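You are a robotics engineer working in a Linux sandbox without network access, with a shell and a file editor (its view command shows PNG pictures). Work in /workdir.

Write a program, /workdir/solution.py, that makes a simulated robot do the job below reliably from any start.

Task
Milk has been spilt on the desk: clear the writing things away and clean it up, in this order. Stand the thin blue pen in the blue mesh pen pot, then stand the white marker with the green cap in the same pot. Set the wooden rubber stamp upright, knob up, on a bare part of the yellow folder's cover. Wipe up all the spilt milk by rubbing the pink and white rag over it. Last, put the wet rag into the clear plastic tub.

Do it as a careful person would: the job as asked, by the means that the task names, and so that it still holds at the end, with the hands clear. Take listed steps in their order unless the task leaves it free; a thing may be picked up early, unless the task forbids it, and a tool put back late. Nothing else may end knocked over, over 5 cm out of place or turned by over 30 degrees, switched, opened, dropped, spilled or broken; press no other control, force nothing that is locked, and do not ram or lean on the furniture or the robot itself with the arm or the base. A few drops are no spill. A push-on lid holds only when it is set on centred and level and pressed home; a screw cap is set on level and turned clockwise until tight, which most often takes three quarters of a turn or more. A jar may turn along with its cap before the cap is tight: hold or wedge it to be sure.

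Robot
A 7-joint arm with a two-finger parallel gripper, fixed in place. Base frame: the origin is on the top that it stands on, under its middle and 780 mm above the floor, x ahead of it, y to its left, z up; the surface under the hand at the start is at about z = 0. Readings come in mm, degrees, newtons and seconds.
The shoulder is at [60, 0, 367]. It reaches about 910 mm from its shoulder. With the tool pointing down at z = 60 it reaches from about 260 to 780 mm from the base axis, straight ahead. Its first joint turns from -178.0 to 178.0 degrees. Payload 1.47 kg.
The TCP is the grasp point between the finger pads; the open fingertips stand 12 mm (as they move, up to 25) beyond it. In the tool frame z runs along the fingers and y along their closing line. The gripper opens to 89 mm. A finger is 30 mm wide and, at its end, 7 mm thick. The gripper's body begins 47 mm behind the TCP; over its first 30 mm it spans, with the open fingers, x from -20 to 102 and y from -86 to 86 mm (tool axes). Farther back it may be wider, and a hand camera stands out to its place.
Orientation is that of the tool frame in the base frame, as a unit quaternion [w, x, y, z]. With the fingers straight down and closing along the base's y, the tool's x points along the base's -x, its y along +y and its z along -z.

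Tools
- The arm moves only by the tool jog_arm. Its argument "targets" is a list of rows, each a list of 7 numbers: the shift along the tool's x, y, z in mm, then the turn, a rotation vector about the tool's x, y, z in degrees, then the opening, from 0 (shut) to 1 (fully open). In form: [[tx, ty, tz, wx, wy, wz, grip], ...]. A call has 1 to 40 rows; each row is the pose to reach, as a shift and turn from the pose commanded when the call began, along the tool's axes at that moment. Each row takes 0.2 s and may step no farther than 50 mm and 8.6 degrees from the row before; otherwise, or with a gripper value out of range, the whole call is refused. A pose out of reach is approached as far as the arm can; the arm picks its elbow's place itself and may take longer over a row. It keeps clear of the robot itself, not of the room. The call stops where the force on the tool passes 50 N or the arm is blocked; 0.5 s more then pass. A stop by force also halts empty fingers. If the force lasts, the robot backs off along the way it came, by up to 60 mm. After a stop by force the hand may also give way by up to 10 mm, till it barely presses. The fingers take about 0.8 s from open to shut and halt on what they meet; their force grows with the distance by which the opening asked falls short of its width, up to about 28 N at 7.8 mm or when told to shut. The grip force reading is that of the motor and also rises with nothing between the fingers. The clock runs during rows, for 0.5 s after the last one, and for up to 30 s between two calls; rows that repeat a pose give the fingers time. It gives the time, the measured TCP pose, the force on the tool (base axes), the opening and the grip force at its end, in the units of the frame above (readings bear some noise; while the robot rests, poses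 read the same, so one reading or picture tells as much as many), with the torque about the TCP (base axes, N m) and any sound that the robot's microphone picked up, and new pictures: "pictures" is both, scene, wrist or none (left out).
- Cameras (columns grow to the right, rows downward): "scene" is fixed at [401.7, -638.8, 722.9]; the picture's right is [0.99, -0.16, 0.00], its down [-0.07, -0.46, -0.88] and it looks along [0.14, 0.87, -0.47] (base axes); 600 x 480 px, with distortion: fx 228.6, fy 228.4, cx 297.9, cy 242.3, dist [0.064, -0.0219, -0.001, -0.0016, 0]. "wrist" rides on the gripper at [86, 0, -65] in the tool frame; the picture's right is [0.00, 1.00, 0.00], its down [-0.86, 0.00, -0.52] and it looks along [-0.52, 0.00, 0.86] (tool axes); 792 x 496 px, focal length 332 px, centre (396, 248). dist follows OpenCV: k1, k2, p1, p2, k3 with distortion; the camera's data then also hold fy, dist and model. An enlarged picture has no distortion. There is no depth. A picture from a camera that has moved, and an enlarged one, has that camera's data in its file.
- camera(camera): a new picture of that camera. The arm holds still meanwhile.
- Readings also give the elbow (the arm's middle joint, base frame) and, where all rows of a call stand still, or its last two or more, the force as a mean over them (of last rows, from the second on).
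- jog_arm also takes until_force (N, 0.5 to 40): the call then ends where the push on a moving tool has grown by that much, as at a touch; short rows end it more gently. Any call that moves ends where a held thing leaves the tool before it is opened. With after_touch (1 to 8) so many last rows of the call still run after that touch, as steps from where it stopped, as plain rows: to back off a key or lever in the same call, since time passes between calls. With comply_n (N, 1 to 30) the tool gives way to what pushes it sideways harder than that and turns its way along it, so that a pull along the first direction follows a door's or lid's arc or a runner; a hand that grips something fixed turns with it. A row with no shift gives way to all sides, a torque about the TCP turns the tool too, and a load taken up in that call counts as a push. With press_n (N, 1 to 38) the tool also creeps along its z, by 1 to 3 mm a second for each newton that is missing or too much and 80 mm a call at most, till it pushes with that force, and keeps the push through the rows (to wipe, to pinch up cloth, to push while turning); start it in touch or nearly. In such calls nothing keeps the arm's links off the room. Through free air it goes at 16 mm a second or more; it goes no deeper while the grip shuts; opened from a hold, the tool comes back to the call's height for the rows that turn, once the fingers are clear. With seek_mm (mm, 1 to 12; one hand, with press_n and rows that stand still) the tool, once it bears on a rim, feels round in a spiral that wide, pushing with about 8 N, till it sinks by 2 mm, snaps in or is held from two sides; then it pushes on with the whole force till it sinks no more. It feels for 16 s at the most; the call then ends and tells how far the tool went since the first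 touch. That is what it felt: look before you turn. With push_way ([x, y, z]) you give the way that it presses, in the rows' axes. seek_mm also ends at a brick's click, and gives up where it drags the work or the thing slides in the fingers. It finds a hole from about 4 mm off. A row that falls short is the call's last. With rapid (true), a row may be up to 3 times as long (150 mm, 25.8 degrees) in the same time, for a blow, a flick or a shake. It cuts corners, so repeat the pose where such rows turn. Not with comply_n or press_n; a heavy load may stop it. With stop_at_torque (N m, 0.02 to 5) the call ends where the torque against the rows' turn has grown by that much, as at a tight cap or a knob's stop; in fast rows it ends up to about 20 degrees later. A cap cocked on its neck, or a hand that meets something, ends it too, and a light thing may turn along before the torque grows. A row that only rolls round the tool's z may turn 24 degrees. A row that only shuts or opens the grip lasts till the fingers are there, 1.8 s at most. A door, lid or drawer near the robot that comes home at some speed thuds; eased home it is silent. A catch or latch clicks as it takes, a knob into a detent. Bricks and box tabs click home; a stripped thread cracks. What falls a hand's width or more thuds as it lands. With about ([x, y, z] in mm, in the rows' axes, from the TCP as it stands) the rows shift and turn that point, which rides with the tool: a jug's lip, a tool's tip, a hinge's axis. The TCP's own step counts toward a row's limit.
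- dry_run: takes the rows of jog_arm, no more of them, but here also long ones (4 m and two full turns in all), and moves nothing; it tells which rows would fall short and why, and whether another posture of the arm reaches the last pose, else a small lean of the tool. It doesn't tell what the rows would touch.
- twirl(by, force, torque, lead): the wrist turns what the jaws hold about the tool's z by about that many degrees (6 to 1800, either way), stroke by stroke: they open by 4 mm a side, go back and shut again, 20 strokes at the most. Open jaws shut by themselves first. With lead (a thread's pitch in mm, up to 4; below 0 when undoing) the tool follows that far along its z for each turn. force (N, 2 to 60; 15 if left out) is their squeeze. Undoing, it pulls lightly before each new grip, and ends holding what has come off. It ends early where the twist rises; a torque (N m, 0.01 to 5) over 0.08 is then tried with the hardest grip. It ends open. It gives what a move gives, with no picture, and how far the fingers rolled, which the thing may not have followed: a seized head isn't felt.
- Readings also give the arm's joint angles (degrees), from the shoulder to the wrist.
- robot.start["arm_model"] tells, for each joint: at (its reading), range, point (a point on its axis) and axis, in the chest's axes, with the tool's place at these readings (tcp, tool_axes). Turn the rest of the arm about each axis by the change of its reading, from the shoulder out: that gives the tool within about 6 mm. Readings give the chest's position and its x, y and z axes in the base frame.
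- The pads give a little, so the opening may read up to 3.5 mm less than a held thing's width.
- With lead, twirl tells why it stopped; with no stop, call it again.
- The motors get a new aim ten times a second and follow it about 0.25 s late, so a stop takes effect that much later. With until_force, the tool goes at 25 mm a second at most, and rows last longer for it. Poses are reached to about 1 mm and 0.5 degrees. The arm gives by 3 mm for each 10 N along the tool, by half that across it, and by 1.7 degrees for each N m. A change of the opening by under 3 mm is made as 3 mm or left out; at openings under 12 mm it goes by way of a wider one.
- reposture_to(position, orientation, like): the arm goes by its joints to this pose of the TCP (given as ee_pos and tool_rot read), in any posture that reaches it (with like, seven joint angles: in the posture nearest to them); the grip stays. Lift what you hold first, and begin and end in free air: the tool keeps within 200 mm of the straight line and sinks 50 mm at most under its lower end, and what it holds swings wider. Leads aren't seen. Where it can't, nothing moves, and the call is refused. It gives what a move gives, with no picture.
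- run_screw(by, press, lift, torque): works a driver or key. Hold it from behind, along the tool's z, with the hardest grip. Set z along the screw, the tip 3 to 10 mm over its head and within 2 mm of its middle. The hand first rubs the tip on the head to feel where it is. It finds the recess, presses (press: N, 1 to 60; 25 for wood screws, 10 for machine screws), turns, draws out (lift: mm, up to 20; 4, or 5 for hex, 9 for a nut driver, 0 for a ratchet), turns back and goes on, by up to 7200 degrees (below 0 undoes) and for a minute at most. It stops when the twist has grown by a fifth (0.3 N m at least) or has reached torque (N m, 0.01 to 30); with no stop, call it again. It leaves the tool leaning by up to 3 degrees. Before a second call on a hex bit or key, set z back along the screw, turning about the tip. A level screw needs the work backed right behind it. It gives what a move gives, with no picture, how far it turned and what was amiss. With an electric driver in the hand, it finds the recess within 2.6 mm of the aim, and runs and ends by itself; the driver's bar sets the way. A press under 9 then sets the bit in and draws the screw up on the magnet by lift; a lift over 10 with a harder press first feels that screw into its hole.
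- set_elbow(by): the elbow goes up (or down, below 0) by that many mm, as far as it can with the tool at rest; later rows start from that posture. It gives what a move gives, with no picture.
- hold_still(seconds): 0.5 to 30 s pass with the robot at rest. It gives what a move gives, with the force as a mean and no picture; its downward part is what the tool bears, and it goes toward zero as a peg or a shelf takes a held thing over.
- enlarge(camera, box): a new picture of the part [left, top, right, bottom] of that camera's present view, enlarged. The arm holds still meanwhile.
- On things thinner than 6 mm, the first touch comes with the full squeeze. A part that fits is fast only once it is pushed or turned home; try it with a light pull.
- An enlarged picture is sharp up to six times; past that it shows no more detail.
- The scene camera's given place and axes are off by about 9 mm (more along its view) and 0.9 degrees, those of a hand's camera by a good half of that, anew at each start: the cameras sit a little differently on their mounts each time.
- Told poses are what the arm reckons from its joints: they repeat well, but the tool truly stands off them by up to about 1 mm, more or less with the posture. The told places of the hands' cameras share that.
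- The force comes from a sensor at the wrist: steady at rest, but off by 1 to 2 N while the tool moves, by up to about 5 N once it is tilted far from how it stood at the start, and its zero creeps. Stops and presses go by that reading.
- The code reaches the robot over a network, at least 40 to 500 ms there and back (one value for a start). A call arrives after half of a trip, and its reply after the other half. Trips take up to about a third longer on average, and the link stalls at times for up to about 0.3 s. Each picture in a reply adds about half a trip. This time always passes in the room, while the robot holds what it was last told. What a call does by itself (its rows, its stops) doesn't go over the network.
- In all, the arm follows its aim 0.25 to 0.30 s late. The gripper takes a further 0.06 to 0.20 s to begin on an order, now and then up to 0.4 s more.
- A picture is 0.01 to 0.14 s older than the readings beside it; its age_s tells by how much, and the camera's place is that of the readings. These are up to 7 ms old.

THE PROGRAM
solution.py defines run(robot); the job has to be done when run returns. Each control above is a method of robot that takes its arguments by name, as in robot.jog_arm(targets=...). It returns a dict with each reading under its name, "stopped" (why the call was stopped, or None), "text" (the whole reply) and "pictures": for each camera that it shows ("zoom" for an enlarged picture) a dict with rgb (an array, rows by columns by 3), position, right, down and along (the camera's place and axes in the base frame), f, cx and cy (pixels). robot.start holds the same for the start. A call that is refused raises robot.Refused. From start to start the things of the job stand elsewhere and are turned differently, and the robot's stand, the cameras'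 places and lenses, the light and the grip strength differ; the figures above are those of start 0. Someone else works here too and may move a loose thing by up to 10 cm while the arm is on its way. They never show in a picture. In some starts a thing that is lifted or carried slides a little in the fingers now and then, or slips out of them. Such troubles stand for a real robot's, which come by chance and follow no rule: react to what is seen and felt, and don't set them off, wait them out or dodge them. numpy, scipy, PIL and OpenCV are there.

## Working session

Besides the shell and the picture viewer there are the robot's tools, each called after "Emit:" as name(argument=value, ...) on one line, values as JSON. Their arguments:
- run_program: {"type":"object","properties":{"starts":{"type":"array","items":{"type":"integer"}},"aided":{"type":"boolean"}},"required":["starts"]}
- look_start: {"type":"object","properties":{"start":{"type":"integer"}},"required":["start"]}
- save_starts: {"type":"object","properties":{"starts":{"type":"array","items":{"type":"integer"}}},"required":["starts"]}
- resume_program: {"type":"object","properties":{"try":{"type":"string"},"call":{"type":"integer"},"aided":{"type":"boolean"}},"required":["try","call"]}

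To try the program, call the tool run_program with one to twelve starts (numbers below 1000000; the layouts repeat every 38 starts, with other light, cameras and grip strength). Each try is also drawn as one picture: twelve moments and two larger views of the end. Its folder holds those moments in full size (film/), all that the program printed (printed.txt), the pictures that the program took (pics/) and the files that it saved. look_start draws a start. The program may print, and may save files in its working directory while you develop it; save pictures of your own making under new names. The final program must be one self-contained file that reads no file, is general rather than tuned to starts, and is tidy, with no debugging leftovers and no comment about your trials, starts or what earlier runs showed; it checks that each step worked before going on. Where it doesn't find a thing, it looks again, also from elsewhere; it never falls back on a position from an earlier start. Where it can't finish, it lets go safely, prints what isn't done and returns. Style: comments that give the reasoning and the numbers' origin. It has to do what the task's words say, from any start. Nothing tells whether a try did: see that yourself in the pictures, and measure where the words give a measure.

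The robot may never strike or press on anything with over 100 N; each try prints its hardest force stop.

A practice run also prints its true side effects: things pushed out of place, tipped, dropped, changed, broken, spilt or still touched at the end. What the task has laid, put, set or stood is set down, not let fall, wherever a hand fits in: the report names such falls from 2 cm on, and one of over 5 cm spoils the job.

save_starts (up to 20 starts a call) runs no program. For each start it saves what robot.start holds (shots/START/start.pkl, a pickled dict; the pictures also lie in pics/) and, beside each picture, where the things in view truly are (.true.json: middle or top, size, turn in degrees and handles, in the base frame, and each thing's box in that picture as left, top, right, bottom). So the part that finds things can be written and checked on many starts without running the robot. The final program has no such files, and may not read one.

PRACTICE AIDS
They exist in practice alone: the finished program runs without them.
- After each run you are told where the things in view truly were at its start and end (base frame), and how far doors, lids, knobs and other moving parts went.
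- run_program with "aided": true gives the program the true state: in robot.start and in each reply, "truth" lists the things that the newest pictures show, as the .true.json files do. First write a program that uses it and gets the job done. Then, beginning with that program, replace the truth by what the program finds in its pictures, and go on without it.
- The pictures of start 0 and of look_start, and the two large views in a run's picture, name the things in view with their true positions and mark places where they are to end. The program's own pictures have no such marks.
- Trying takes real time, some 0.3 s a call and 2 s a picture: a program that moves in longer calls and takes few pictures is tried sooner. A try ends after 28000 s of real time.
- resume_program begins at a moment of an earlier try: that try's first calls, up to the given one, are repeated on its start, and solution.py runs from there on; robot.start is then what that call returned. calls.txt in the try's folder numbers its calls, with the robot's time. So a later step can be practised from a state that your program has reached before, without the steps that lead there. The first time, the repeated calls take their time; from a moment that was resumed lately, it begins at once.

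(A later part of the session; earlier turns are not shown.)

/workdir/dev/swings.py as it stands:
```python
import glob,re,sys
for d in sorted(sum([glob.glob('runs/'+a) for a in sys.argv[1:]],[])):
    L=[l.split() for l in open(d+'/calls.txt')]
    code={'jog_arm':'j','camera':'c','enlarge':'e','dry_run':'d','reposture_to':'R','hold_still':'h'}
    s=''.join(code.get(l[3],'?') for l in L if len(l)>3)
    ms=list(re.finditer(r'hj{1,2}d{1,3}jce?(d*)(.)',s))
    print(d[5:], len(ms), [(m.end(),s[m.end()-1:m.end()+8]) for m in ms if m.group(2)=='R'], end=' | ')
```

Emit:
run_program(starts=[5112,5113,5114,5115,5116,5117,5118,5119,5120,5121])

```text
start 5112: the program ran to its end; ended at 525 s after 307 calls; force stops 0; side effects: none; picture: runs/063_start5112/film.png
truly, at the start (base frame, mm): pen middle [821.0, -83.0, 5.0], turned 67.0 degrees; pen pot middle [623.0, 21.0, 49.0], turned -15.0 degrees; marker pen middle [605.0, 95.0, 9.0], turned 0.0 degrees; rubber stamp middle [353.0, -74.0, 39.0], turned 24.0 degrees; yellow folder middle [553.0, 370.0, 25.0], turned 6.0 degrees; pink rag middle [817.0, 219.0, 8.0], its own corners [[751.0, 137.0, 1.0], [873.0, 185.0, 1.0], [892.0, 296.0, 5.0], [740.0, 297.0, 1.0]], 46% lying open; clear tub middle [450.0, 70.0, 30.0], turned 0.0 degrees; computer case middle [275.0, 544.0, 145.0], turned -5.0 degrees; far lead plug middle [325.0, 429.0, 20.0], turned 150.0 degrees; far lead connector middle [351.0, 349.0, 9.0], turned -92.0 degrees; document wallet middle [250.0, 750.0, 474.0], turned -3.0 degrees; near video lead plug middle [319.0, 337.0, 8.0], turned -98.0 degrees; far power lead middle [304.0, 420.0, 6.0]; document wallet middle [254.0, 750.0, 482.0], turned 0.0 degrees; document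 wallet middle [258.0, 750.0, 490.0], turned 3.0 degrees; middle paper sheet middle [485.0, 340.0, 26.0], its own corners [[402.0, 222.0, 14.0], [596.0, 248.0, 17.0], [567.0, 458.0, 37.0], [373.0, 431.0, 35.0]], 100% lying open
truly, at the end (base frame, mm): pen middle [623.0, 14.0, 62.0], turned 118.0 degrees; pen pot middle [623.0, 21.0, 49.0], turned -15.0 degrees; marker pen middle [642.0, 21.0, 72.0], turned -63.0 degrees; rubber stamp middle [655.0, 313.0, 61.0], turned 107.0 degrees; yellow folder middle [553.0, 370.0, 25.0], turned 6.0 degrees; pink rag middle [449.0, 66.0, 22.0], its own corners [[441.0, 21.0, 5.0], [466.0, 74.0, 5.0], [442.0, 85.0, 5.0], [437.0, 52.0, 5.0]], 13% lying open; clear tub middle [450.0, 70.0, 30.0], turned 0.0 degrees; near power lead middle [246.0, 236.0, 6.0]; near lead plug middle [267.0, 259.0, 20.0], turned 125.0 degrees; crumpled plastic bag middle [262.0, 246.0, 4.0], its own corners [[159.0, 159.0, 7.0], [348.0, 169.0, 0.0], [366.0, 330.0, 1.0], [166.0, 328.0, 0.0]], 80% lying open; video lead middle [446.0, 307.0, 4.0]; near lead connector middle [232.0, 304.0, 9.0], turned -84.0 degrees; near video lead plug middle [319.0, 337.0, 8.0], turned -98.0 degrees; top paper sheet middle [486.0, 339.0, 26.0], its own corners [[399.0, 224.0, 14.0], [594.0, 244.0, 16.0], [572.0, 454.0, 37.0], [377.0, 433.0, 35.0]], 100% lying open; bottom paper sheet middle [487.0, 338.0, 25.0], its own corners [[396.0, 226.0, 14.0], [592.0, 239.0, 15.0], [578.0, 449.0, 36.0], [382.0, 436.0, 35.0]], 100% lying open; middle paper sheet middle [485.0, 340.0, 26.0], its own corners [[402.0, 222.0, 14.0], [596.0, 248.0, 17.0], [567.0, 458.0, 37.0], [373.0, 431.0, 35.0]], 100% lying open
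truly, parts that move: computer power button slides from 0 (shut) to 2 (open) mm: -0 at the start, -0 to -0 on the way, -0 at the end; lower blue folder cover turns from 0 (shut) to 178 (open) degrees: -0 at the start, -0 to -0 on the way, -0 at the end; upper blue folder cover turns from 0 (shut) to 178 (open) degrees: -0 at the start, -0 to -0 on the way, -0 at the end; yellow folder cover turns from 0 (shut) to 178 (open) degrees: -0 at the start, -0 to -0 on the way, -0 at the end; left key slides from 0 (shut) to 3 (open) mm: -0 at the start, -0 to -0 on the way, -0 at the end; right ctrl key slides from 0 (shut) to 3 (open) mm: -0 at the start, -0 to 0.2 on the way, 0 at the end; right shift key slides from 0 (shut) to 3 (open) mm: -0 at the start, -0 to -0 on the way, -0 at the end; right monitor screen turns from 0 (shut) to 16 (open) degrees: -0 at the start, -0 to -0 on the way, -0 at the end
The job is done.

start 5113: the program ran to its end; ended at 581 s after 297 calls; force stops 0; side effects: none; picture: runs/063_start5113/film.png
truly, at the start (base frame, mm): pen middle [687.0, -86.0, 5.0], turned -61.0 degrees; pen pot middle [414.0, -69.0, 49.0], turned -1.0 degrees; marker pen middle [492.0, 109.0, 9.0], turned -81.0 degrees; rubber stamp middle [553.0, -38.0, 39.0], turned 49.0 degrees; yellow folder middle [553.0, 370.0, 25.0], turned 6.0 degrees; pink rag middle [817.0, 219.0, 8.0], its own corners [[751.0, 137.0, 1.0], [873.0, 185.0, 1.0], [892.0, 296.0, 5.0], [740.0, 297.0, 1.0]], 46% lying open; clear tub middle [348.0, 74.0, 30.0], turned 89.0 degrees
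truly, at the end (base frame, mm): pen middle [395.0, -60.0, 70.0], turned -37.0 degrees; pen pot middle [414.0, -69.0, 49.0], turned -1.0 degrees; marker pen middle [409.0, -69.0, 65.0], turned -178.0 degrees; rubber stamp middle [673.0, 312.0, 61.0], turned 105.0 degrees; yellow folder middle [553.0, 370.0, 25.0], turned 6.0 degrees; pink rag middle [357.0, 89.0, 22.0], its own corners [[399.0, 110.0, 5.0], [357.0, 83.0, 5.0], [349.0, 63.0, 5.0], [352.0, 66.0, 11.0]], 15% lying open; clear tub middle [348.0, 74.0, 30.0], turned 89.0 degrees; near power lead middle [246.0, 236.0, 6.0]; near lead plug middle [267.0, 259.0, 20.0], turned 125.0 degrees; crumpled plastic bag middle [262.0, 246.0, 4.0], its own corners [[159.0, 159.0, 7.0], [348.0, 169.0, 0.0], [366.0, 330.0, 1.0], [166.0, 328.0, 0.0]], 80% lying open; video lead middle [446.0, 307.0, 4.0]; near lead connector middle [232.0, 304.0, 9.0], turned -84.0 degrees; near video lead plug middle [319.0, 337.0, 8.0], turned -98.0 degrees; top paper sheet middle [486.0, 339.0, 26.0], its own corners [[399.0, 224.0, 14.0], [594.0, 244.0, 16.0], [572.0, 454.0, 37.0], [377.0, 433.0, 36.0]], 100% lying open; bottom paper sheet middle [487.0, 337.0, 25.0], its own corners [[396.0, 226.0, 14.0], [592.0, 239.0, 15.0], [578.0, 449.0, 36.0], [382.0, 436.0, 35.0]], 100% lying open; middle paper sheet middle [485.0, 340.0, 26.0], its own corners [[402.0, 222.0, 14.0], [596.0, 248.0, 17.0], [567.0, 457.0, 37.0], [373.0, 431.0, 35.0]], 100% lying open
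truly, parts that move: computer power button slides from 0 (shut) to 2 (open) mm: -0 at the start, -0 to -0 on the way, -0 at the end; lower blue folder cover turns from 0 (shut) to 178 (open) degrees: -0 at the start, -0 to -0 on the way, -0 at the end; upper blue folder cover turns from 0 (shut) to 178 (open) degrees: -0 at the start, -0 to -0 on the way, -0 at the end; yellow folder cover turns from 0 (shut) to 178 (open) degrees: -0 at the start, -0 to -0 on the way, -0 at the end; ins key slides from 0 (shut) to 3 (open) mm: -0 at the start, -0 to -0 on the way, -0 at the end; right ctrl key slides from 0 (shut) to 3 (open) mm: -0 at the start, -0 to 0.3 on the way, 0 at the end; right shift key slides from 0 (shut) to 3 (open) mm: -0 at the start, -0 to -0 on the way, -0 at the end; left key slides from 0 (shut) to 3 (open) mm: -0 at the start, -0 to -0 on the way, -0 at the end
Trying again: the marker isn't in the fingers
The job is done.

start 5114: the program ran to its end; ended at 492 s after 285 calls; force stops 0; side effects: none; picture: runs/063_start5114/film.png
truly, at the start (base frame, mm): pen middle [735.0, -91.0, 5.0], turned 162.0 degrees; pen pot middle [474.0, -77.0, 49.0], turned -7.0 degrees; marker pen middle [629.0, 85.0, 9.0], turned -47.0 degrees; rubber stamp middle [364.0, -41.0, 39.0], turned 101.0 degrees; yellow folder middle [553.0, 370.0, 25.0], turned 6.0 degrees; pink rag middle [817.0, 219.0, 8.0], its own corners [[751.0, 137.0, 1.0], [873.0, 185.0, 1.0], [892.0, 296.0, 5.0], [740.0, 297.0, 1.0]], 46% lying open; clear tub middle [470.0, 87.0, 30.0], turned -74.0 degrees; computer case middle [275.0, 544.0, 145.0], turned -5.0 degrees; middle paper sheet middle [485.0, 340.0, 26.0], its own corners [[402.0, 222.0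, 14.0], [596.0, 248.0, 17.0], [567.0, 458.0, 37.0], [373.0, 431.0, 35.0]], 100% lying open; top paper sheet middle [485.0, 339.0, 26.0], its own corners [[399.0, 224.0, 14.0], [594.0, 244.0, 16.0], [572.0, 454.0, 37.0], [377.0, 433.0, 35.0]], 100% lying open; far lead connector middle [351.0, 349.0, 9.0], turned -92.0 degrees; bottom paper sheet middle [487.0, 338.0, 25.0], its own corners [[396.0, 226.0, 14.0], [592.0, 239.0, 15.0], [578.0, 450.0, 36.0], [382.0, 436.0, 35.0]], 100% lying open; far lead plug middle [325.0, 429.0, 20.0], turned 150.0 degrees; near video lead plug middle [319.0, 337.0, 8.0], turned -98.0 degrees; far power lead middle [304.0, 420.0, 6.0]; video lead middle [446.0, 307.0, 4.0]
truly, at the end (base frame, mm): pen middle [459.0, -97.0, 73.0], turned 29.0 degrees; pen pot middle [474.0, -77.0, 49.0], turned -7.0 degrees; marker pen middle [472.0, -88.0, 68.0], turned -93.0 degrees; rubber stamp middle [646.0, 305.0, 61.0], turned 171.0 degrees; yellow folder middle [553.0, 370.0, 25.0], turned 6.0 degrees; pink rag middle [479.0, 83.0, 21.0], its own corners [[498.0, 121.0, 17.0], [473.0, 120.0, 5.0], [456.0, 86.0, 5.0], [490.0, 74.0, 5.0]], 15% lying open; clear tub middle [470.0, 87.0, 30.0], turned -73.0 degrees; near power lead middle [246.0, 236.0, 6.0]; near lead plug middle [267.0, 259.0, 20.0], turned 125.0 degrees; crumpled plastic bag middle [262.0, 246.0, 4.0], its own corners [[159.0, 159.0, 7.0], [348.0, 169.0, 0.0], [366.0, 330.0, 1.0], [166.0, 328.0, 0.0]], 80% lying open; video lead middle [446.0, 307.0, 4.0]; near lead connector middle [232.0, 304.0, 9.0], turned -84.0 degrees; near video lead plug middle [319.0, 337.0, 8.0], turned -98.0 degrees; top paper sheet middle [485.0, 339.0, 26.0], its own corners [[399.0, 223.0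, 14.0], [594.0, 244.0, 16.0], [572.0, 454.0, 37.0], [377.0, 433.0, 35.0]], 100% lying open; bottom paper sheet middle [487.0, 338.0, 25.0], its own corners [[396.0, 226.0, 14.0], [592.0, 239.0, 15.0], [577.0, 449.0, 36.0], [382.0, 436.0, 35.0]], 100% lying open; middle paper sheet middle [484.0, 340.0, 26.0], its own corners [[402.0, 222.0, 14.0], [596.0, 248.0, 17.0], [567.0, 457.0, 37.0], [373.0, 431.0, 35.0]], 100% lying open
truly, parts that move: right monitor screen turns from 0 (shut) to 16 (open) degrees: -0 at the start, -0 to -0 on the way, -0 at the end; computer power button slides from 0 (shut) to 2 (open) mm: -0 at the start, -0 to -0 on the way, -0 at the end; lower blue folder cover turns from 0 (shut) to 178 (open) degrees: -0 at the start, -0 to -0 on the way, -0 at the end; upper blue folder cover turns from 0 (shut) to 178 (open) degrees: -0 at the start, -0 to -0 on the way, -0 at the end; yellow folder cover turns from 0 (shut) to 178 (open) degrees: -0 at the start, -0 to -0 on the way, -0 at the end; right shift key slides from 0 (shut) to 3 (open) mm: -0 at the start, -0 to -0 on the way, -0 at the end; left key slides from 0 (shut) to 3 (open) mm: -0 at the start, -0 to -0 on the way, -0 at the end; enter key slides from 0 (shut) to 3 (open) mm: -0 at the start, -0 to -0 on the way, -0 at the end
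The job is done.

start 5115: the program ran to its end; ended at 479 s after 286 calls; force stops 0; side effects: none; picture: runs/063_start5115/film.png
truly, at the start (base frame, mm): pen middle [805.0, -41.0, 5.0], turned 162.0 degrees; pen pot middle [641.0, -38.0, 49.0], turned -173.0 degrees; marker pen middle [588.0, 103.0, 9.0], turned -77.0 degrees; rubber stamp middle [174.0, 9.0, 39.0], turned 106.0 degrees; yellow folder middle [553.0, 370.0, 25.0], turned 6.0 degrees; pink rag middle [817.0, 219.0, 8.0], its own corners [[751.0, 137.0, 1.0], [873.0, 185.0, 1.0], [892.0, 296.0, 5.0], [740.0, 297.0, 1.0]], 46% lying open; clear tub middle [339.0, -19.0, 30.0], turned -14.0 degrees; top paper sheet middle [485.0, 339.0, 26.0], its own corners [[399.0, 224.0, 14.0], [594.0, 244.0, 16.0], [572.0, 454.0, 37.0], [377.0, 433.0, 35.0]], 100% lying open; middle paper sheet middle [485.0, 340.0, 26.0], its own corners [[402.0, 222.0, 14.0], [596.0, 248.0, 17.0], [567.0, 458.0, 37.0], [373.0, 431.0, 35.0]], 100% lying open; bottom paper sheet middle [487.0, 338.0, 25.0], its own corners [[396.0, 226.0, 14.0], [592.0, 239.0, 15.0], [578.0, 450.0, 36.0], [382.0, 436.0, 35.0]], 100% lying open; video lead middle [446.0, 307.0, 4.0]; upper blue folder cover middle [555.0, 339.0, 21.0], turned to -0.0 degrees (shut 0.0, open 178.0); far lead connector middle [351.0, 349.0, 9.0], turned -92.0 degrees; yellow folder cover middle [553.0, 371.0, 27.0], turned to -0.0 degrees (shut 0.0, open 178.0); upper blue folder middle [556.0, 338.0, 19.0], turned 4.0 degrees; near video lead plug middle [319.0, 337.0, 8.0], turned -98.0 degrees
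truly, at the end (base frame, mm): pen middle [640.0, -64.0, 74.0], turned -91.0 degrees; pen pot middle [641.0, -38.0, 49.0], turned -173.0 degrees; marker pen middle [652.0, -43.0, 68.0], turned 128.0 degrees; rubber stamp middle [672.0, 314.0, 61.0], turned -97.0 degrees; yellow folder middle [553.0, 370.0, 25.0], turned 6.0 degrees; pink rag middle [336.0, -43.0, 23.0], its own corners [[341.0, -76.0, 5.0], [359.0, -48.0, 5.0], [312.0, -29.0, 6.0], [309.0, -43.0, 16.0]], 13% lying open; clear tub middle [339.0, -19.0, 30.0], turned -14.0 degrees; near power lead middle [246.0, 236.0, 6.0]; near lead plug middle [267.0, 259.0, 20.0], turned 125.0 degrees; crumpled plastic bag middle [262.0, 246.0, 4.0], its own corners [[159.0, 159.0, 7.0], [348.0, 169.0, 0.0], [366.0, 330.0, 1.0], [166.0, 328.0, 0.0]], 80% lying open; video lead middle [446.0, 307.0, 4.0]; near lead connector middle [232.0, 304.0, 9.0], turned -84.0 degrees; near video lead plug middle [319.0, 337.0, 8.0], turned -98.0 degrees; top paper sheet middle [485.0, 339.0, 26.0], its own corners [[399.0, 224.0, 14.0], [594.0, 244.0, 16.0], [572.0, 454.0, 37.0], [377.0, 433.0, 35.0]], 100% lying open; bottom paper sheet middle [487.0, 338.0, 25.0], its own corners [[396.0, 226.0, 14.0], [592.0, 239.0, 15.0], [578.0, 449.0, 36.0], [382.0, 436.0, 35.0]], 100% lying open; middle paper sheet middle [485.0, 340.0, 26.0], its own corners [[402.0, 222.0, 14.0], [596.0, 248.0, 17.0], [567.0, 458.0, 37.0], [373.0, 431.0, 35.0]], 100% lying open
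truly, parts that move: upper blue folder cover turns from 0 (shut) to 178 (open) degrees: -0 at the start, -0 to -0 on the way, -0 at the end; yellow folder cover turns from 0 (shut) to 178 (open) degrees: -0 at the start, -0 to -0 on the way, -0 at the end; computer power button slides from 0 (shut) to 2 (open) mm: -0 at the start, -0 to -0 on the way, -0 at the end; lower blue folder cover turns from 0 (shut) to 178 (open) degrees: -0 at the start, -0 to -0 on the way, -0 at the end; down key slides from 0 (shut) to 3 (open) mm: -0 at the start, -0 to -0 on the way, -0 at the end; left key slides from 0 (shut) to 3 (open) mm: -0 at the start, -0 to -0 on the way, -0 at the end; right key slides from 0 (shut) to 3 (open) mm: -0 at the start, -0 to -0 on the way, -0 at the end; right ctrl key slides from 0 (shut) to 3 (open) mm: -0 at the start, -0 to -0 on the way, 0 at the end
The job is done.

start 5116: the program ran to its end; ended at 471 s after 266 calls; force stops 0; side effects: none; picture: runs/063_start5116/film.png
truly, at the start (base frame, mm): pen middle [827.0, -62.0, 5.0], turned -30.0 degrees; pen pot middle [526.0, -84.0, 49.0], turned 28.0 degrees; marker pen middle [698.0, 37.0, 9.0], turned 62.0 degrees; rubber stamp middle [340.0, -50.0, 39.0], turned 23.0 degrees; yellow folder middle [603.0, 370.0, 25.0], turned 6.0 degrees; pink rag middle [867.0, 219.0, 8.0], its own corners [[801.0, 137.0, 1.0], [923.0, 185.0, 1.0], [942.0, 296.0, 5.0], [790.0, 297.0, 1.0]], 46% lying open; clear tub middle [302.0, 61.0, 30.0], turned -87.0 degrees; top paper sheet middle [535.0, 339.0, 26.0], its own corners [[449.0, 224.0, 14.0], [644.0, 244.0, 16.0], [622.0, 454.0, 37.0], [427.0, 433.0, 35.0]], 100% lying open; middle paper sheet middle [535.0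, 340.0, 26.0], its own corners [[452.0, 222.0, 14.0], [646.0, 248.0, 17.0], [617.0, 458.0, 37.0], [423.0, 431.0, 35.0]], 100% lying open; bottom paper sheet middle [537.0, 338.0, 25.0], its own corners [[446.0, 226.0, 14.0], [642.0, 239.0, 15.0], [628.0, 450.0, 36.0], [432.0, 436.0, 35.0]], 100% lying open; video lead middle [496.0, 307.0, 4.0]; far lead connector middle [401.0, 349.0, 9.0], turned -92.0 degrees; near video lead plug middle [369.0, 337.0, 8.0], turned -98.0 degrees; computer case middle [325.0, 544.0, 145.0], turned -5.0 degrees; near lead plug middle [317.0, 259.0, 20.0], turned 125.0 degrees; yellow folder cover middle [603.0, 371.0, 27.0], turned to -0.0 degrees (shut 0.0, open 178.0)
truly, at the end (base frame, mm): pen middle [523.0, -80.0, 62.0], turned -61.0 degrees; pen pot middle [526.0, -84.0, 49.0], turned 28.0 degrees; marker pen middle [517.0, -98.0, 72.0], turned -167.0 degrees; rubber stamp middle [730.0, 314.0, 62.0], turned 145.0 degrees; yellow folder middle [603.0, 370.0, 25.0], turned 6.0 degrees; pink rag middle [283.0, 55.0, 23.0], its own corners [[266.0, 19.0, 5.0], [248.0, 85.0, 9.0], [330.0, 79.0, 5.0], [247.0, 87.0, 21.0]], 16% lying open; clear tub middle [302.0, 61.0, 30.0], turned -86.0 degrees; near power lead middle [296.0, 236.0, 6.0]; near lead plug middle [317.0, 259.0, 20.0], turned 125.0 degrees; crumpled plastic bag middle [312.0, 246.0, 4.0], its own corners [[209.0, 159.0, 7.0], [398.0, 169.0, 0.0], [416.0, 330.0, 1.0], [216.0, 328.0, 0.0]], 80% lying open; near lead connector middle [282.0, 304.0, 9.0], turned -84.0 degrees; small bubble wrap scrap middle [255.0, 315.0, 18.0], its own corners [[240.0, 261.0, 10.0], [308.0, 296.0, 29.0], [269.0, 368.0, 7.0], [202.0, 331.0, 3.0]], 95% lying open; near video lead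 plug middle [369.0, 337.0, 8.0], turned -98.0 degrees; video lead middle [496.0, 307.0, 4.0]; far lead connector middle [401.0, 349.0, 9.0], turned -92.0 degrees; top paper sheet middle [535.0, 339.0, 26.0], its own corners [[449.0, 224.0, 14.0], [644.0, 244.0, 16.0], [622.0, 454.0, 37.0], [427.0, 433.0, 36.0]], 100% lying open
truly, parts that move: yellow folder cover turns from 0 (shut) to 178 (open) degrees: -0 at the start, -0 to -0 on the way, -0 at the end; computer power button slides from 0 (shut) to 2 (open) mm: -0 at the start, -0 to -0 on the way, -0 at the end; lower blue folder cover turns from 0 (shut) to 178 (open) degrees: -0 at the start, -0 to -0 on the way, -0 at the end; upper blue folder cover turns from 0 (shut) to 178 (open) degrees: -0 at the start, -0 to -0 on the way, -0 at the end; left key slides from 0 (shut) to 3 (open) mm: -0 at the start, -0 to -0 on the way, -0 at the end; right ctrl key slides from 0 (shut) to 3 (open) mm: -0 at the start, -0 to -0 on the way, 0 at the end; down key slides from 0 (shut) to 3 (open) mm: -0 at the start, -0 to -0 on the way, -0 at the end; right key slides from 0 (shut) to 3 (open) mm: -0 at the start, -0 to -0 on the way, -0 at the end
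The job is done.

start 5117: the program ran to its end; ended at 573 s after 304 calls; force stops 0; side effects: none; picture: runs/063_start5117/film.png
truly, at the start (base frame, mm): pen middle [668.0, -74.0, 5.0], turned 111.0 degrees; pen pot middle [530.0, -74.0, 49.0], turned -21.0 degrees; marker pen middle [644.0, 113.0, 9.0], turned -57.0 degrees; rubber stamp middle [429.0, -83.0, 39.0], turned 70.0 degrees; yellow folder middle [553.0, 370.0, 25.0], turned 6.0 degrees; pink rag middle [817.0, 219.0, 8.0], its own corners [[751.0, 137.0, 1.0], [873.0, 185.0, 1.0], [892.0, 296.0, 5.0], [740.0, 297.0, 1.0]], 46% lying open; clear tub middle [276.0, 68.0, 30.0], turned 101.0 degrees; near lead plug middle [267.0, 259.0, 20.0], turned 125.0 degrees; near power lead middle [246.0, 236.0, 6.0]; crumpled plastic bag middle [262.0, 246.0, 4.0], its own corners [[159.0, 159.0, 7.0], [348.0, 169.0, 0.0], [366.0, 330.0, 1.0], [166.0, 328.0, 0.0]], 80% lying open
truly, at the end (base frame, mm): pen middle [535.0, -76.0, 62.0], turned 166.0 degrees; pen pot middle [530.0, -74.0, 49.0], turned -21.0 degrees; marker pen middle [518.0, -94.0, 72.0], turned -148.0 degrees; rubber stamp middle [671.0, 313.0, 61.0], turned 127.0 degrees; yellow folder middle [553.0, 370.0, 25.0], turned 6.0 degrees; pink rag middle [274.0, 73.0, 21.0], its own corners [[261.0, 77.0, 7.0], [260.0, 89.0, 5.0], [291.0, 48.0, 5.0], [287.0, 36.0, 8.0]], 20% lying open; clear tub middle [276.0, 68.0, 30.0], turned 100.0 degrees; near power lead middle [246.0, 236.0, 6.0]; near lead plug middle [267.0, 259.0, 20.0], turned 125.0 degrees; crumpled plastic bag middle [262.0, 246.0, 4.0], its own corners [[159.0, 159.0, 7.0], [348.0, 169.0, 0.0], [366.0, 330.0, 1.0], [166.0, 328.0, 0.0]],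 80% lying open; video lead middle [446.0, 307.0, 4.0]; near lead connector middle [232.0, 304.0, 9.0], turned -84.0 degrees; near video lead plug middle [319.0, 337.0, 8.0], turned -98.0 degrees; top paper sheet middle [486.0, 339.0, 26.0], its own corners [[399.0, 224.0, 14.0], [594.0, 244.0, 16.0], [572.0, 454.0, 37.0], [377.0, 433.0, 35.0]], 100% lying open; bottom paper sheet middle [487.0, 338.0, 25.0], its own corners [[396.0, 226.0, 14.0], [592.0, 239.0, 15.0], [578.0, 449.0, 36.0], [382.0, 436.0, 35.0]], 100% lying open; middle paper sheet middle [485.0, 340.0, 26.0], its own corners [[402.0, 222.0, 14.0], [596.0, 248.0, 17.0], [567.0, 457.0, 37.0], [373.0, 431.0, 35.0]], 100% lying open
truly, parts that move: computer power button slides from 0 (shut) to 2 (open) mm: -0 at the start, -0 to -0 on the way, -0 at the end; lower blue folder cover turns from 0 (shut) to 178 (open) degrees: -0 at the start, -0 to -0 on the way, -0 at the end; upper blue folder cover turns from 0 (shut) to 178 (open) degrees: -0 at the start, -0 to -0 on the way, -0 at the end; yellow folder cover turns from 0 (shut) to 178 (open) degrees: -0 at the start, -0 to -0 on the way, -0 at the end; left key slides from 0 (shut) to 3 (open) mm: -0 at the start, -0 to -0 on the way, -0 at the end; down key slides from 0 (shut) to 3 (open) mm: -0 at the start, -0 to -0 on the way, -0 at the end; number pad zero key slides from 0 (shut) to 3 (open) mm: -0 at the start, -0 to -0 on the way, -0 at the end; right ctrl key slides from 0 (shut) to 3 (open) mm: -0 at the start, -0 to 0.1 on the way, 0 at the end
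Trying again: the tub is no longer where it was
The job is done.

start 5118: the program ran to its end; ended at 444 s after 282 calls; force stops 0; side effects: none; picture: runs/063_start5118/film.png
truly, at the start (base frame, mm): pen middle [646.0, -43.0, 5.0], turned -105.0 degrees; pen pot middle [500.0, -88.0, 49.0], turned 136.0 degrees; marker pen middle [557.0, 101.0, 9.0], turned -90.0 degrees; rubber stamp middle [220.0, -38.0, 39.0], turned -39.0 degrees; yellow folder middle [553.0, 370.0, 25.0], turned 6.0 degrees; pink rag middle [817.0, 219.0, 8.0], its own corners [[751.0, 137.0, 1.0], [873.0, 185.0, 1.0], [892.0, 296.0, 5.0], [740.0, 297.0, 1.0]], 46% lying open; clear tub middle [450.0, 70.0, 30.0], turned 0.0 degrees; top paper sheet middle [485.0, 339.0, 26.0], its own corners [[399.0, 224.0, 14.0], [594.0, 244.0, 16.0], [572.0, 454.0, 37.0], [377.0, 433.0, 35.0]], 100% lying open; middle paper sheet middle [485.0, 340.0, 26.0], its own corners [[402.0, 222.0, 14.0], [596.0, 248.0, 17.0], [567.0, 458.0, 37.0], [373.0, 431.0, 35.0]], 100% lying open; bottom paper sheet middle [487.0, 338.0, 25.0], its own corners [[396.0, 226.0, 14.0], [592.0, 239.0, 15.0], [578.0, 450.0, 36.0], [382.0, 436.0, 35.0]], 100% lying open; video lead middle [446.0, 307.0, 4.0]; upper blue folder cover middle [555.0, 339.0, 21.0], turned to -0.0 degrees (shut 0.0, open 178.0); yellow folder cover middle [553.0, 371.0, 27.0], turned to -0.0 degrees (shut 0.0, open 178.0); upper blue folder middle [556.0, 338.0, 19.0], turned 4.0 degrees; lower blue folder cover middle [562.0, 324.0, 16.0], turned to -0.0 degrees (shut 0.0, open 178.0); lower blue folder middle [563.0, 323.0, 14.0], turned 4.0 degrees
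truly, at the end (base frame, mm): pen middle [480.0, -71.0, 74.0], turned -46.0 degrees; pen pot middle [500.0, -88.0, 49.0], turned 136.0 degrees; marker pen middle [506.0, -95.0, 72.0], turned -147.0 degrees; rubber stamp middle [653.0, 312.0, 61.0], turned 102.0 degrees; yellow folder middle [553.0, 370.0, 25.0], turned 6.0 degrees; pink rag middle [443.0, 75.0, 20.0], its own corners [[411.0, 81.0, 12.0], [404.0, 52.0, 5.0], [476.0, 74.0, 5.0], [498.0, 90.0, 8.0]], 18% lying open; clear tub middle [450.0, 70.0, 30.0], turned 0.0 degrees; near power lead middle [246.0, 236.0, 6.0]; near lead plug middle [267.0, 259.0, 20.0], turned 125.0 degrees; crumpled plastic bag middle [262.0, 246.0, 4.0], its own corners [[159.0, 159.0, 7.0], [348.0, 169.0, 0.0], [366.0, 330.0, 1.0], [166.0, 328.0, 0.0]], 80% lying open; video lead middle [446.0, 307.0, 4.0]; near lead connector middle [232.0, 304.0, 9.0], turned -84.0 degrees; near video lead plug middle [319.0, 337.0, 8.0], turned -98.0 degrees; top paper sheet middle [485.0, 339.0, 26.0], its own corners [[399.0, 224.0, 14.0], [594.0, 244.0, 16.0], [572.0, 454.0, 37.0], [377.0, 433.0, 36.0]], 100% lying open; bottom paper sheet middle [487.0, 338.0, 25.0], its own corners [[396.0, 226.0, 14.0], [592.0, 239.0, 15.0], [578.0, 450.0, 36.0], [382.0, 436.0, 35.0]], 100% lying open; middle paper sheet middle [485.0, 340.0, 26.0], its own corners [[402.0, 222.0, 14.0], [596.0, 248.0, 17.0], [567.0, 458.0, 37.0], [373.0, 431.0, 35.0]], 100% lying open
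truly, parts that move: upper blue folder cover turns from 0 (shut) to 178 (open) degrees: -0 at the start, -0 to -0 on the way, -0 at the end; yellow folder cover turns from 0 (shut) to 178 (open) degrees: -0 at the start, -0 to -0 on the way, -0 at the end; lower blue folder cover turns from 0 (shut) to 178 (open) degrees: -0 at the start, -0 to -0 on the way, -0 at the end; computer power button slides from 0 (shut) to 2 (open) mm: -0 at the start, -0 to -0 on the way, -0 at the end; down key slides from 0 (shut) to 3 (open) mm: -0 at the start, -0 to -0 on the way, -0 at the end; up key slides from 0 (shut) to 3 (open) mm: -0 at the start, -0 to -0 on the way, -0 at the end; left key slides from 0 (shut) to 3 (open) mm: -0 at the start, -0 to -0 on the way, -0 at the end; right ctrl key slides from 0 (shut) to 3 (open) mm: 0 at the start, 0 to 0 on the way, 0 at the end
The job is done.

start 5119: the program ran to its end; ended at 547 s after 283 calls; force stops 0; side effects: none; picture: runs/063_start5119/film.png
truly, at the start (base frame, mm): pen middle [747.0, -76.0, 5.0], turned 146.0 degrees; pen pot middle [605.0, -65.0, 49.0], turned 0.0 degrees; marker pen middle [713.0, 102.0, 9.0], turned 77.0 degrees; rubber stamp middle [345.0, -20.0, 39.0], turned -10.0 degrees; yellow folder middle [603.0, 370.0, 25.0], turned 6.0 degrees; pink rag middle [867.0, 219.0, 8.0], its own corners [[801.0, 137.0, 1.0], [923.0, 185.0, 1.0], [942.0, 296.0, 5.0], [790.0, 297.0, 1.0]], 46% lying open; clear tub middle [500.0, 70.0, 30.0], turned 0.0 degrees
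truly, at the end (base frame, mm): pen middle [608.0, -91.0, 74.0], turned 97.0 degrees; pen pot middle [605.0, -65.0, 49.0], turned 0.0 degrees; marker pen middle [614.0, -58.0, 72.0], turned 114.0 degrees; rubber stamp middle [706.0, 309.0, 61.0], turned -56.0 degrees; yellow folder middle [603.0, 370.0, 25.0], turned 6.0 degrees; pink rag middle [497.0, 80.0, 22.0], its own corners [[478.0, 111.0, 5.0], [480.0, 26.0, 5.0], [517.0, 99.0, 5.0], [507.0, 105.0, 20.0]], 15% lying open; clear tub middle [500.0, 70.0, 30.0], turned 0.0 degrees; near power lead middle [296.0, 236.0, 6.0]; near lead plug middle [317.0, 259.0, 20.0], turned 125.0 degrees; crumpled plastic bag middle [312.0, 246.0, 4.0], its own corners [[209.0, 159.0, 7.0], [398.0, 169.0, 0.0], [416.0, 330.0, 1.0], [216.0, 328.0, 0.0]], 80% lying open; near lead connector middle [282.0, 304.0, 9.0], turned -84.0 degrees; small bubble wrap scrap middle [255.0, 315.0, 18.0], its own corners [[240.0, 261.0, 10.0], [308.0, 296.0, 29.0], [269.0, 368.0, 7.0], [202.0, 331.0, 3.0]], 95% lying open; near video lead plug middle [369.0, 337.0, 8.0], turned -98.0 degrees; video lead middle [496.0, 307.0, 4.0]; far lead connector middle [401.0, 349.0, 9.0], turned -92.0 degrees; top paper sheet middle [535.0, 339.0, 26.0], its own corners [[449.0, 224.0, 14.0], [644.0, 244.0, 16.0], [622.0, 454.0, 37.0], [427.0, 433.0, 36.0]], 100% lying open
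truly, parts that move: computer power button slides from 0 (shut) to 2 (open) mm: -0 at the start, -0 to -0 on the way, -0 at the end; lower blue folder cover turns from 0 (shut) to 178 (open) degrees: -0 at the start, -0 to -0 on the way, -0 at the end; upper blue folder cover turns from 0 (shut) to 178 (open) degrees: -0 at the start, -0 to -0 on the way, -0 at the end; yellow folder cover turns from 0 (shut) to 178 (open) degrees: -0 at the start, -0 to -0 on the way, -0 at the end; left key slides from 0 (shut) to 3 (open) mm: -0 at the start, -0 to -0 on the way, -0 at the end; down key slides from 0 (shut) to 3 (open) mm: -0 at the start, -0 to -0 on the way, -0 at the end; right key slides from 0 (shut) to 3 (open) mm: -0 at the start, -0 to -0 on the way, -0 at the end; right monitor screen turns from 0 (shut) to 16 (open) degrees: -0 at the start, -0 to -0 on the way, -0 at the end
The job is done.

start 5120: the program ran to its end; ended at 591 s after 350 calls; force stops 0; side effects: none; picture: runs/063_start5120/film.png
truly, at the start (base frame, mm): pen middle [569.0, 435.0, 5.0], turned -153.0 degrees; pen pot middle [405.0, 432.0, 49.0], turned -59.0 degrees; marker pen middle [262.0, 453.0, 9.0], turned -143.0 degrees; rubber stamp middle [163.0, 158.0, 39.0], turned 51.0 degrees; yellow folder middle [129.0, 653.0, 25.0], turned 51.0 degrees; pink rag middle [423.0, 732.0, 8.0], its own corners [[434.0, 628.0, 1.0], [486.0, 748.0, 1.0], [421.0, 840.0, 5.0], [313.0, 733.0, 1.0]], 46% lying open; clear tub middle [281.0, 270.0, 30.0], turned -10.0 degrees
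truly, at the end (base frame, mm): pen middle [392.0, 431.0, 63.0], turned -58.0 degrees; pen pot middle [405.0, 432.0, 49.0], turned -59.0 degrees; marker pen middle [406.0, 439.0, 65.0], turned 122.0 degrees; rubber stamp middle [260.0, 697.0, 61.0], turned 7.0 degrees; yellow folder middle [129.0, 653.0, 25.0], turned 51.0 degrees; pink rag middle [226.0, 279.0, 21.0], its own corners [[247.0, 262.0, 5.0], [219.0, 291.0, 5.0], [220.0, 295.0, 5.0], [229.0, 228.0, 6.0]], 14% lying open; clear tub middle [223.0, 285.0, 30.0], turned -9.0 degrees; near power lead middle [7.0, 341.0, 6.0]; near lead plug middle [6.0, 372.0, 20.0], turned 170.0 degrees; crumpled plastic bag middle [11.0, 359.0, 4.0], its own corners [[0.0, 225.0, 7.0], [127.0, 365.0, 0.0], [26.0, 492.0, 1.0], [-114.0, 350.0, 0.0]], 80% lying open; video lead middle [98.0, 533.0, 4.0]; near lead connector middle [-51.0, 379.0, 9.0], turned -39.0 degrees; near video lead plug middle [-12.0, 464.0, 8.0], turned -53.0 degrees; top paper sheet middle [104.0, 583.0, 26.0], its own corners [[124.0, 440.0, 14.0], [248.0, 593.0, 16.0], [84.0, 725.0, 37.0], [-40.0, 573.0, 36.0]], 100% lying open; middle paper sheet middle [102.0, 583.0, 26.0], its own corners [[127.0, 441.0, 14.0], [246.0, 597.0, 17.0], [78.0, 725.0, 37.0], [-41.0, 569.0, 35.0]], 100% lying open; bottom paper sheet middle [106.0, 583.0, 25.0], its own corners [[121.0, 440.0, 14.0], [250.0, 588.0, 15.0], [91.0, 726.0, 36.0], [-38.0, 579.0, 35.0]], 100% lying open
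truly, parts that move: computer power button slides from 0 (shut) to 2 (open) mm: -0 at the start, -0 to -0 on the way, -0 at the end; lower blue folder cover turns from 0 (shut) to 178 (open) degrees: -0 at the start, -0 to -0 on the way, -0 at the end; upper blue folder cover turns from 0 (shut) to 178 (open) degrees: -0 at the start, -0 to -0 on the way, -0 at the end; yellow folder cover turns from 0 (shut) to 178 (open) degrees: -0 at the start, -0 to -0 on the way, -0 at the end; left key slides from 0 (shut) to 3 (open) mm: -0 at the start, -0 to -0 on the way, -0 at the end; down key slides from 0 (shut) to 3 (open) mm: -0 at the start, -0 to -0 on the way, -0 at the end; up key slides from 0 (shut) to 3 (open) mm: -0 at the start, -0 to -0 on the way, -0 at the end; right shift key slides from 0 (shut) to 3 (open) mm: -0 at the start, -0 to -0 on the way, -0 at the end
Trying again: the tub is no longer where it was
Trying again: there is no way to the spill
The job is done.

start 5121: the program ran to its end; ended at 559 s after 351 calls; force stops 0; side effects: none; picture: runs/063_start5121/film.png
truly, at the start (base frame, mm): pen middle [715.0, -95.0, 5.0], turned 0.0 degrees; pen pot middle [605.0, -65.0, 49.0], turned 0.0 degrees; marker pen middle [706.0, 46.0, 9.0], turned 100.0 degrees; rubber stamp middle [397.0, 77.0, 39.0], turned 169.0 degrees; yellow folder middle [603.0, 370.0, 25.0], turned 6.0 degrees; pink rag middle [867.0, 219.0, 8.0], its own corners [[801.0, 137.0, 1.0], [923.0, 185.0, 1.0], [942.0, 296.0, 5.0], [790.0, 297.0, 1.0]], 46% lying open; clear tub middle [268.0, 13.0, 30.0], turned -93.0 degrees; top paper sheet middle [535.0, 339.0, 26.0], its own corners [[449.0, 224.0, 14.0], [644.0, 244.0, 16.0], [622.0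, 454.0, 37.0], [427.0, 433.0, 35.0]], 100% lying open; middle paper sheet middle [535.0, 340.0, 26.0], its own corners [[452.0, 222.0, 14.0], [646.0, 248.0, 17.0], [617.0, 458.0, 37.0], [423.0, 431.0, 35.0]], 100% lying open; bottom paper sheet middle [537.0, 338.0, 25.0], its own corners [[446.0, 226.0, 14.0], [642.0, 239.0, 15.0], [628.0, 450.0, 36.0], [432.0, 436.0, 35.0]], 100% lying open; computer case middle [325.0, 544.0, 145.0], turned -5.0 degrees; far lead connector middle [401.0, 349.0, 9.0], turned -92.0 degrees; video lead middle [496.0, 307.0, 4.0]; near video lead plug middle [369.0, 337.0, 8.0], turned -98.0 degrees; near lead plug middle [317.0, 259.0, 20.0], turned 125.0 degrees; yellow folder cover middle [603.0, 371.0, 27.0], turned to -0.0 degrees (shut 0.0, open 178.0)
truly, at the end (base frame, mm): pen middle [597.0, -67.0, 63.0], turned 77.0 degrees; pen pot middle [605.0, -65.0, 49.0], turned 0.0 degrees; marker pen middle [610.0, -77.0, 67.0], turned -97.0 degrees; rubber stamp middle [708.0, 306.0, 61.0], turned 154.0 degrees; yellow folder middle [603.0, 370.0, 25.0], turned 6.0 degrees; pink rag middle [243.0, 14.0, 21.0], its own corners [[238.0, -21.0, 5.0], [218.0, 23.0, 5.0], [265.0, 44.0, 5.0], [204.0, 14.0, 5.0]], 14% lying open; clear tub middle [268.0, 13.0, 30.0], turned -93.0 degrees; near power lead middle [296.0, 236.0, 6.0]; near lead plug middle [317.0, 259.0, 20.0], turned 125.0 degrees; crumpled plastic bag middle [312.0, 246.0, 4.0], its own corners [[209.0, 159.0, 7.0], [398.0, 169.0, 0.0], [416.0, 330.0, 1.0], [216.0, 328.0, 0.0]], 80% lying open; near lead connector middle [282.0, 304.0, 9.0], turned -84.0 degrees; small bubble wrap scrap middle [255.0, 315.0, 18.0], its own corners [[240.0, 261.0, 10.0], [308.0, 296.0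, 29.0], [269.0, 368.0, 7.0], [202.0, 331.0, 3.0]], 95% lying open; near video lead plug middle [369.0, 337.0, 8.0], turned -98.0 degrees; video lead middle [496.0, 307.0, 4.0]; far lead connector middle [401.0, 349.0, 9.0], turned -92.0 degrees; top paper sheet middle [535.0, 339.0, 26.0], its own corners [[449.0, 224.0, 14.0], [644.0, 244.0, 16.0], [622.0, 454.0, 37.0], [427.0, 433.0, 35.0]], 100% lying open
truly, parts that move: yellow folder cover turns from 0 (shut) to 178 (open) degrees: -0 at the start, -0 to -0 on the way, -0 at the end; computer power button slides from 0 (shut) to 2 (open) mm: -0 at the start, -0 to -0 on the way, -0 at the end; lower blue folder cover turns from 0 (shut) to 178 (open) degrees: -0 at the start, -0 to -0 on the way, -0 at the end; upper blue folder cover turns from 0 (shut) to 178 (open) degrees: -0 at the start, -0 to -0 on the way, -0 at the end; left key slides from 0 (shut) to 3 (open) mm: -0 at the start, -0 to -0 on the way, -0 at the end; down key slides from 0 (shut) to 3 (open) mm: -0 at the start, -0 to -0 on the way, -0 at the end; right key slides from 0 (shut) to 3 (open) mm: -0 at the start, -0 to -0 on the way, -0 at the end; up key slides from 0 (shut) to 3 (open) mm: -0 at the start, -0 to -0 on the way, -0 at the end
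Trying again: the arm was stopped: stopped in row 4: the held thing left the tool; the commanded pose is now the measured one
Trying again: the pen doesn't touch down where it should
Trying again: the marker isn't in the fingers
Trying again: the arm was stopped: stopped in row 9: the held thing left the tool; the commanded pose is now the measured one
The job is done.
```

```bash
cd /workdir && md5sum solution.py && cat dev/endcheck.py | head -60 && LAST=9 python dev/endcheck.py '063_*' 2>&1 | tail -30; python dev/swings.py '063_*' 2>&1 | tail -20
```

```text
8d4b38f24cf866e1fe0fe463f4d9dc19  solution.py
# for add-on-free runs: milk before/after (top views), and the stamp, pot and tub in the last survey
import sys; sys.path.insert(0,'dev')
from t_plan import *
def pic(f):
    d=json.load(open(f)); d['rgb']=cv2.imread(f[:-5]+'.png')[...,::-1].copy(); return View({k:(np.array(v) if isinstance(v,list) else v) for k,v in d.items()})
ims=[];names=[]
for run in sorted(sum([glob.glob('runs/'+a) for a in sys.argv[1:]],[])):
    n=int(run.split('start')[1]); T=layout(n%38); f=T['yellow folder']; D=turn(UP,f['yaw']-6); F=level(f['centre'])
    W=sorted(glob.glob(run+'/pics/*wrist.json')); first=[pic(x) for x in W[1:9]]; last=[pic(x) for x in W[-int(os.environ.get("LAST",6)):]]
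    def top(V,c,half,z=0):
        ch=Chart(c,half,2*half/239); P=c*[1,1,0]+(ch.points-level(c))@D.T+z*UP
        V=[v for v in V if v.sample(np.ones(v.rgb.shape[:2],np.float32),P).mean()>.97] or V
        v=min(V,key=lambda v:length(v.place-c)+3*length(level(v.place-c)))
        return v.sample(v.rgb,P)[::-1][:240,:240]
    milk=F+D@[200,-322,0]
    ims+=[top(first,milk,125),top(last,milk,125),top(last,F+D@[110,-40,0],110,22),top(last,np.array(T['clear tub']['centre'],float),125,30)]
    names+=[f'{n} before',f'{n} after',f'{n} stamp',f'{n} tub']
mont([np.ascontiguousarray(i[...,::-1]) for i in ims],8,'/workdir/tmp/b.png',names)
063_start5112 3 [] | 063_start5113 3 [] | 063_start5114 3 [] | 063_start5115 3 [] | 063_start5116 3 [] | 063_start5117 3 [] | 063_start5118 3 [] | 063_start5119 3 [] | 063_start5120 3 [] | 063_start5121 4 [] | 
```

```bash
cd /workdir && for d in runs/063_*; do echo "== $d"; cat $d/printed.txt; done; ls runs/063_start5120 runs/063_start5120/film; ls runs/063_start5120/pics | wc -l
```

```text
== runs/063_start5112
The job is done.
== runs/063_start5113
Trying again: the marker isn't in the fingers
The job is done.
== runs/063_start5114
The job is done.
== runs/063_start5115
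The job is done.
== runs/063_start5116
The job is done.
== runs/063_start5117
Trying again: the tub is no longer where it was
The job is done.
== runs/063_start5118
The job is done.
== runs/063_start5119
The job is done.
== runs/063_start5120
Trying again: the tub is no longer where it was
Trying again: there is no way to the spill
The job is done.
== runs/063_start5121
Trying again: the arm was stopped: stopped in row 4: the held thing left the tool; the commanded pose is now the measured one
Trying again: the pen doesn't touch down where it should
Trying again: the marker isn't in the fingers
Trying again: the arm was stopped: stopped in row 9: the held thing left the tool; the commanded pose is now the measured one
The job is done.
runs/063_start5120:
calls.txt
film
film.png
pics
printed.txt
solution.py

runs/063_start5120/film:
00_0s.png
01_23s.png
02_60s.png
03_89s.png
04_118s.png
05_151s.png
06_193s.png
07_242s.png
08_304s.png
09_384s.png
10_482s.png
11_591s.png
236
```

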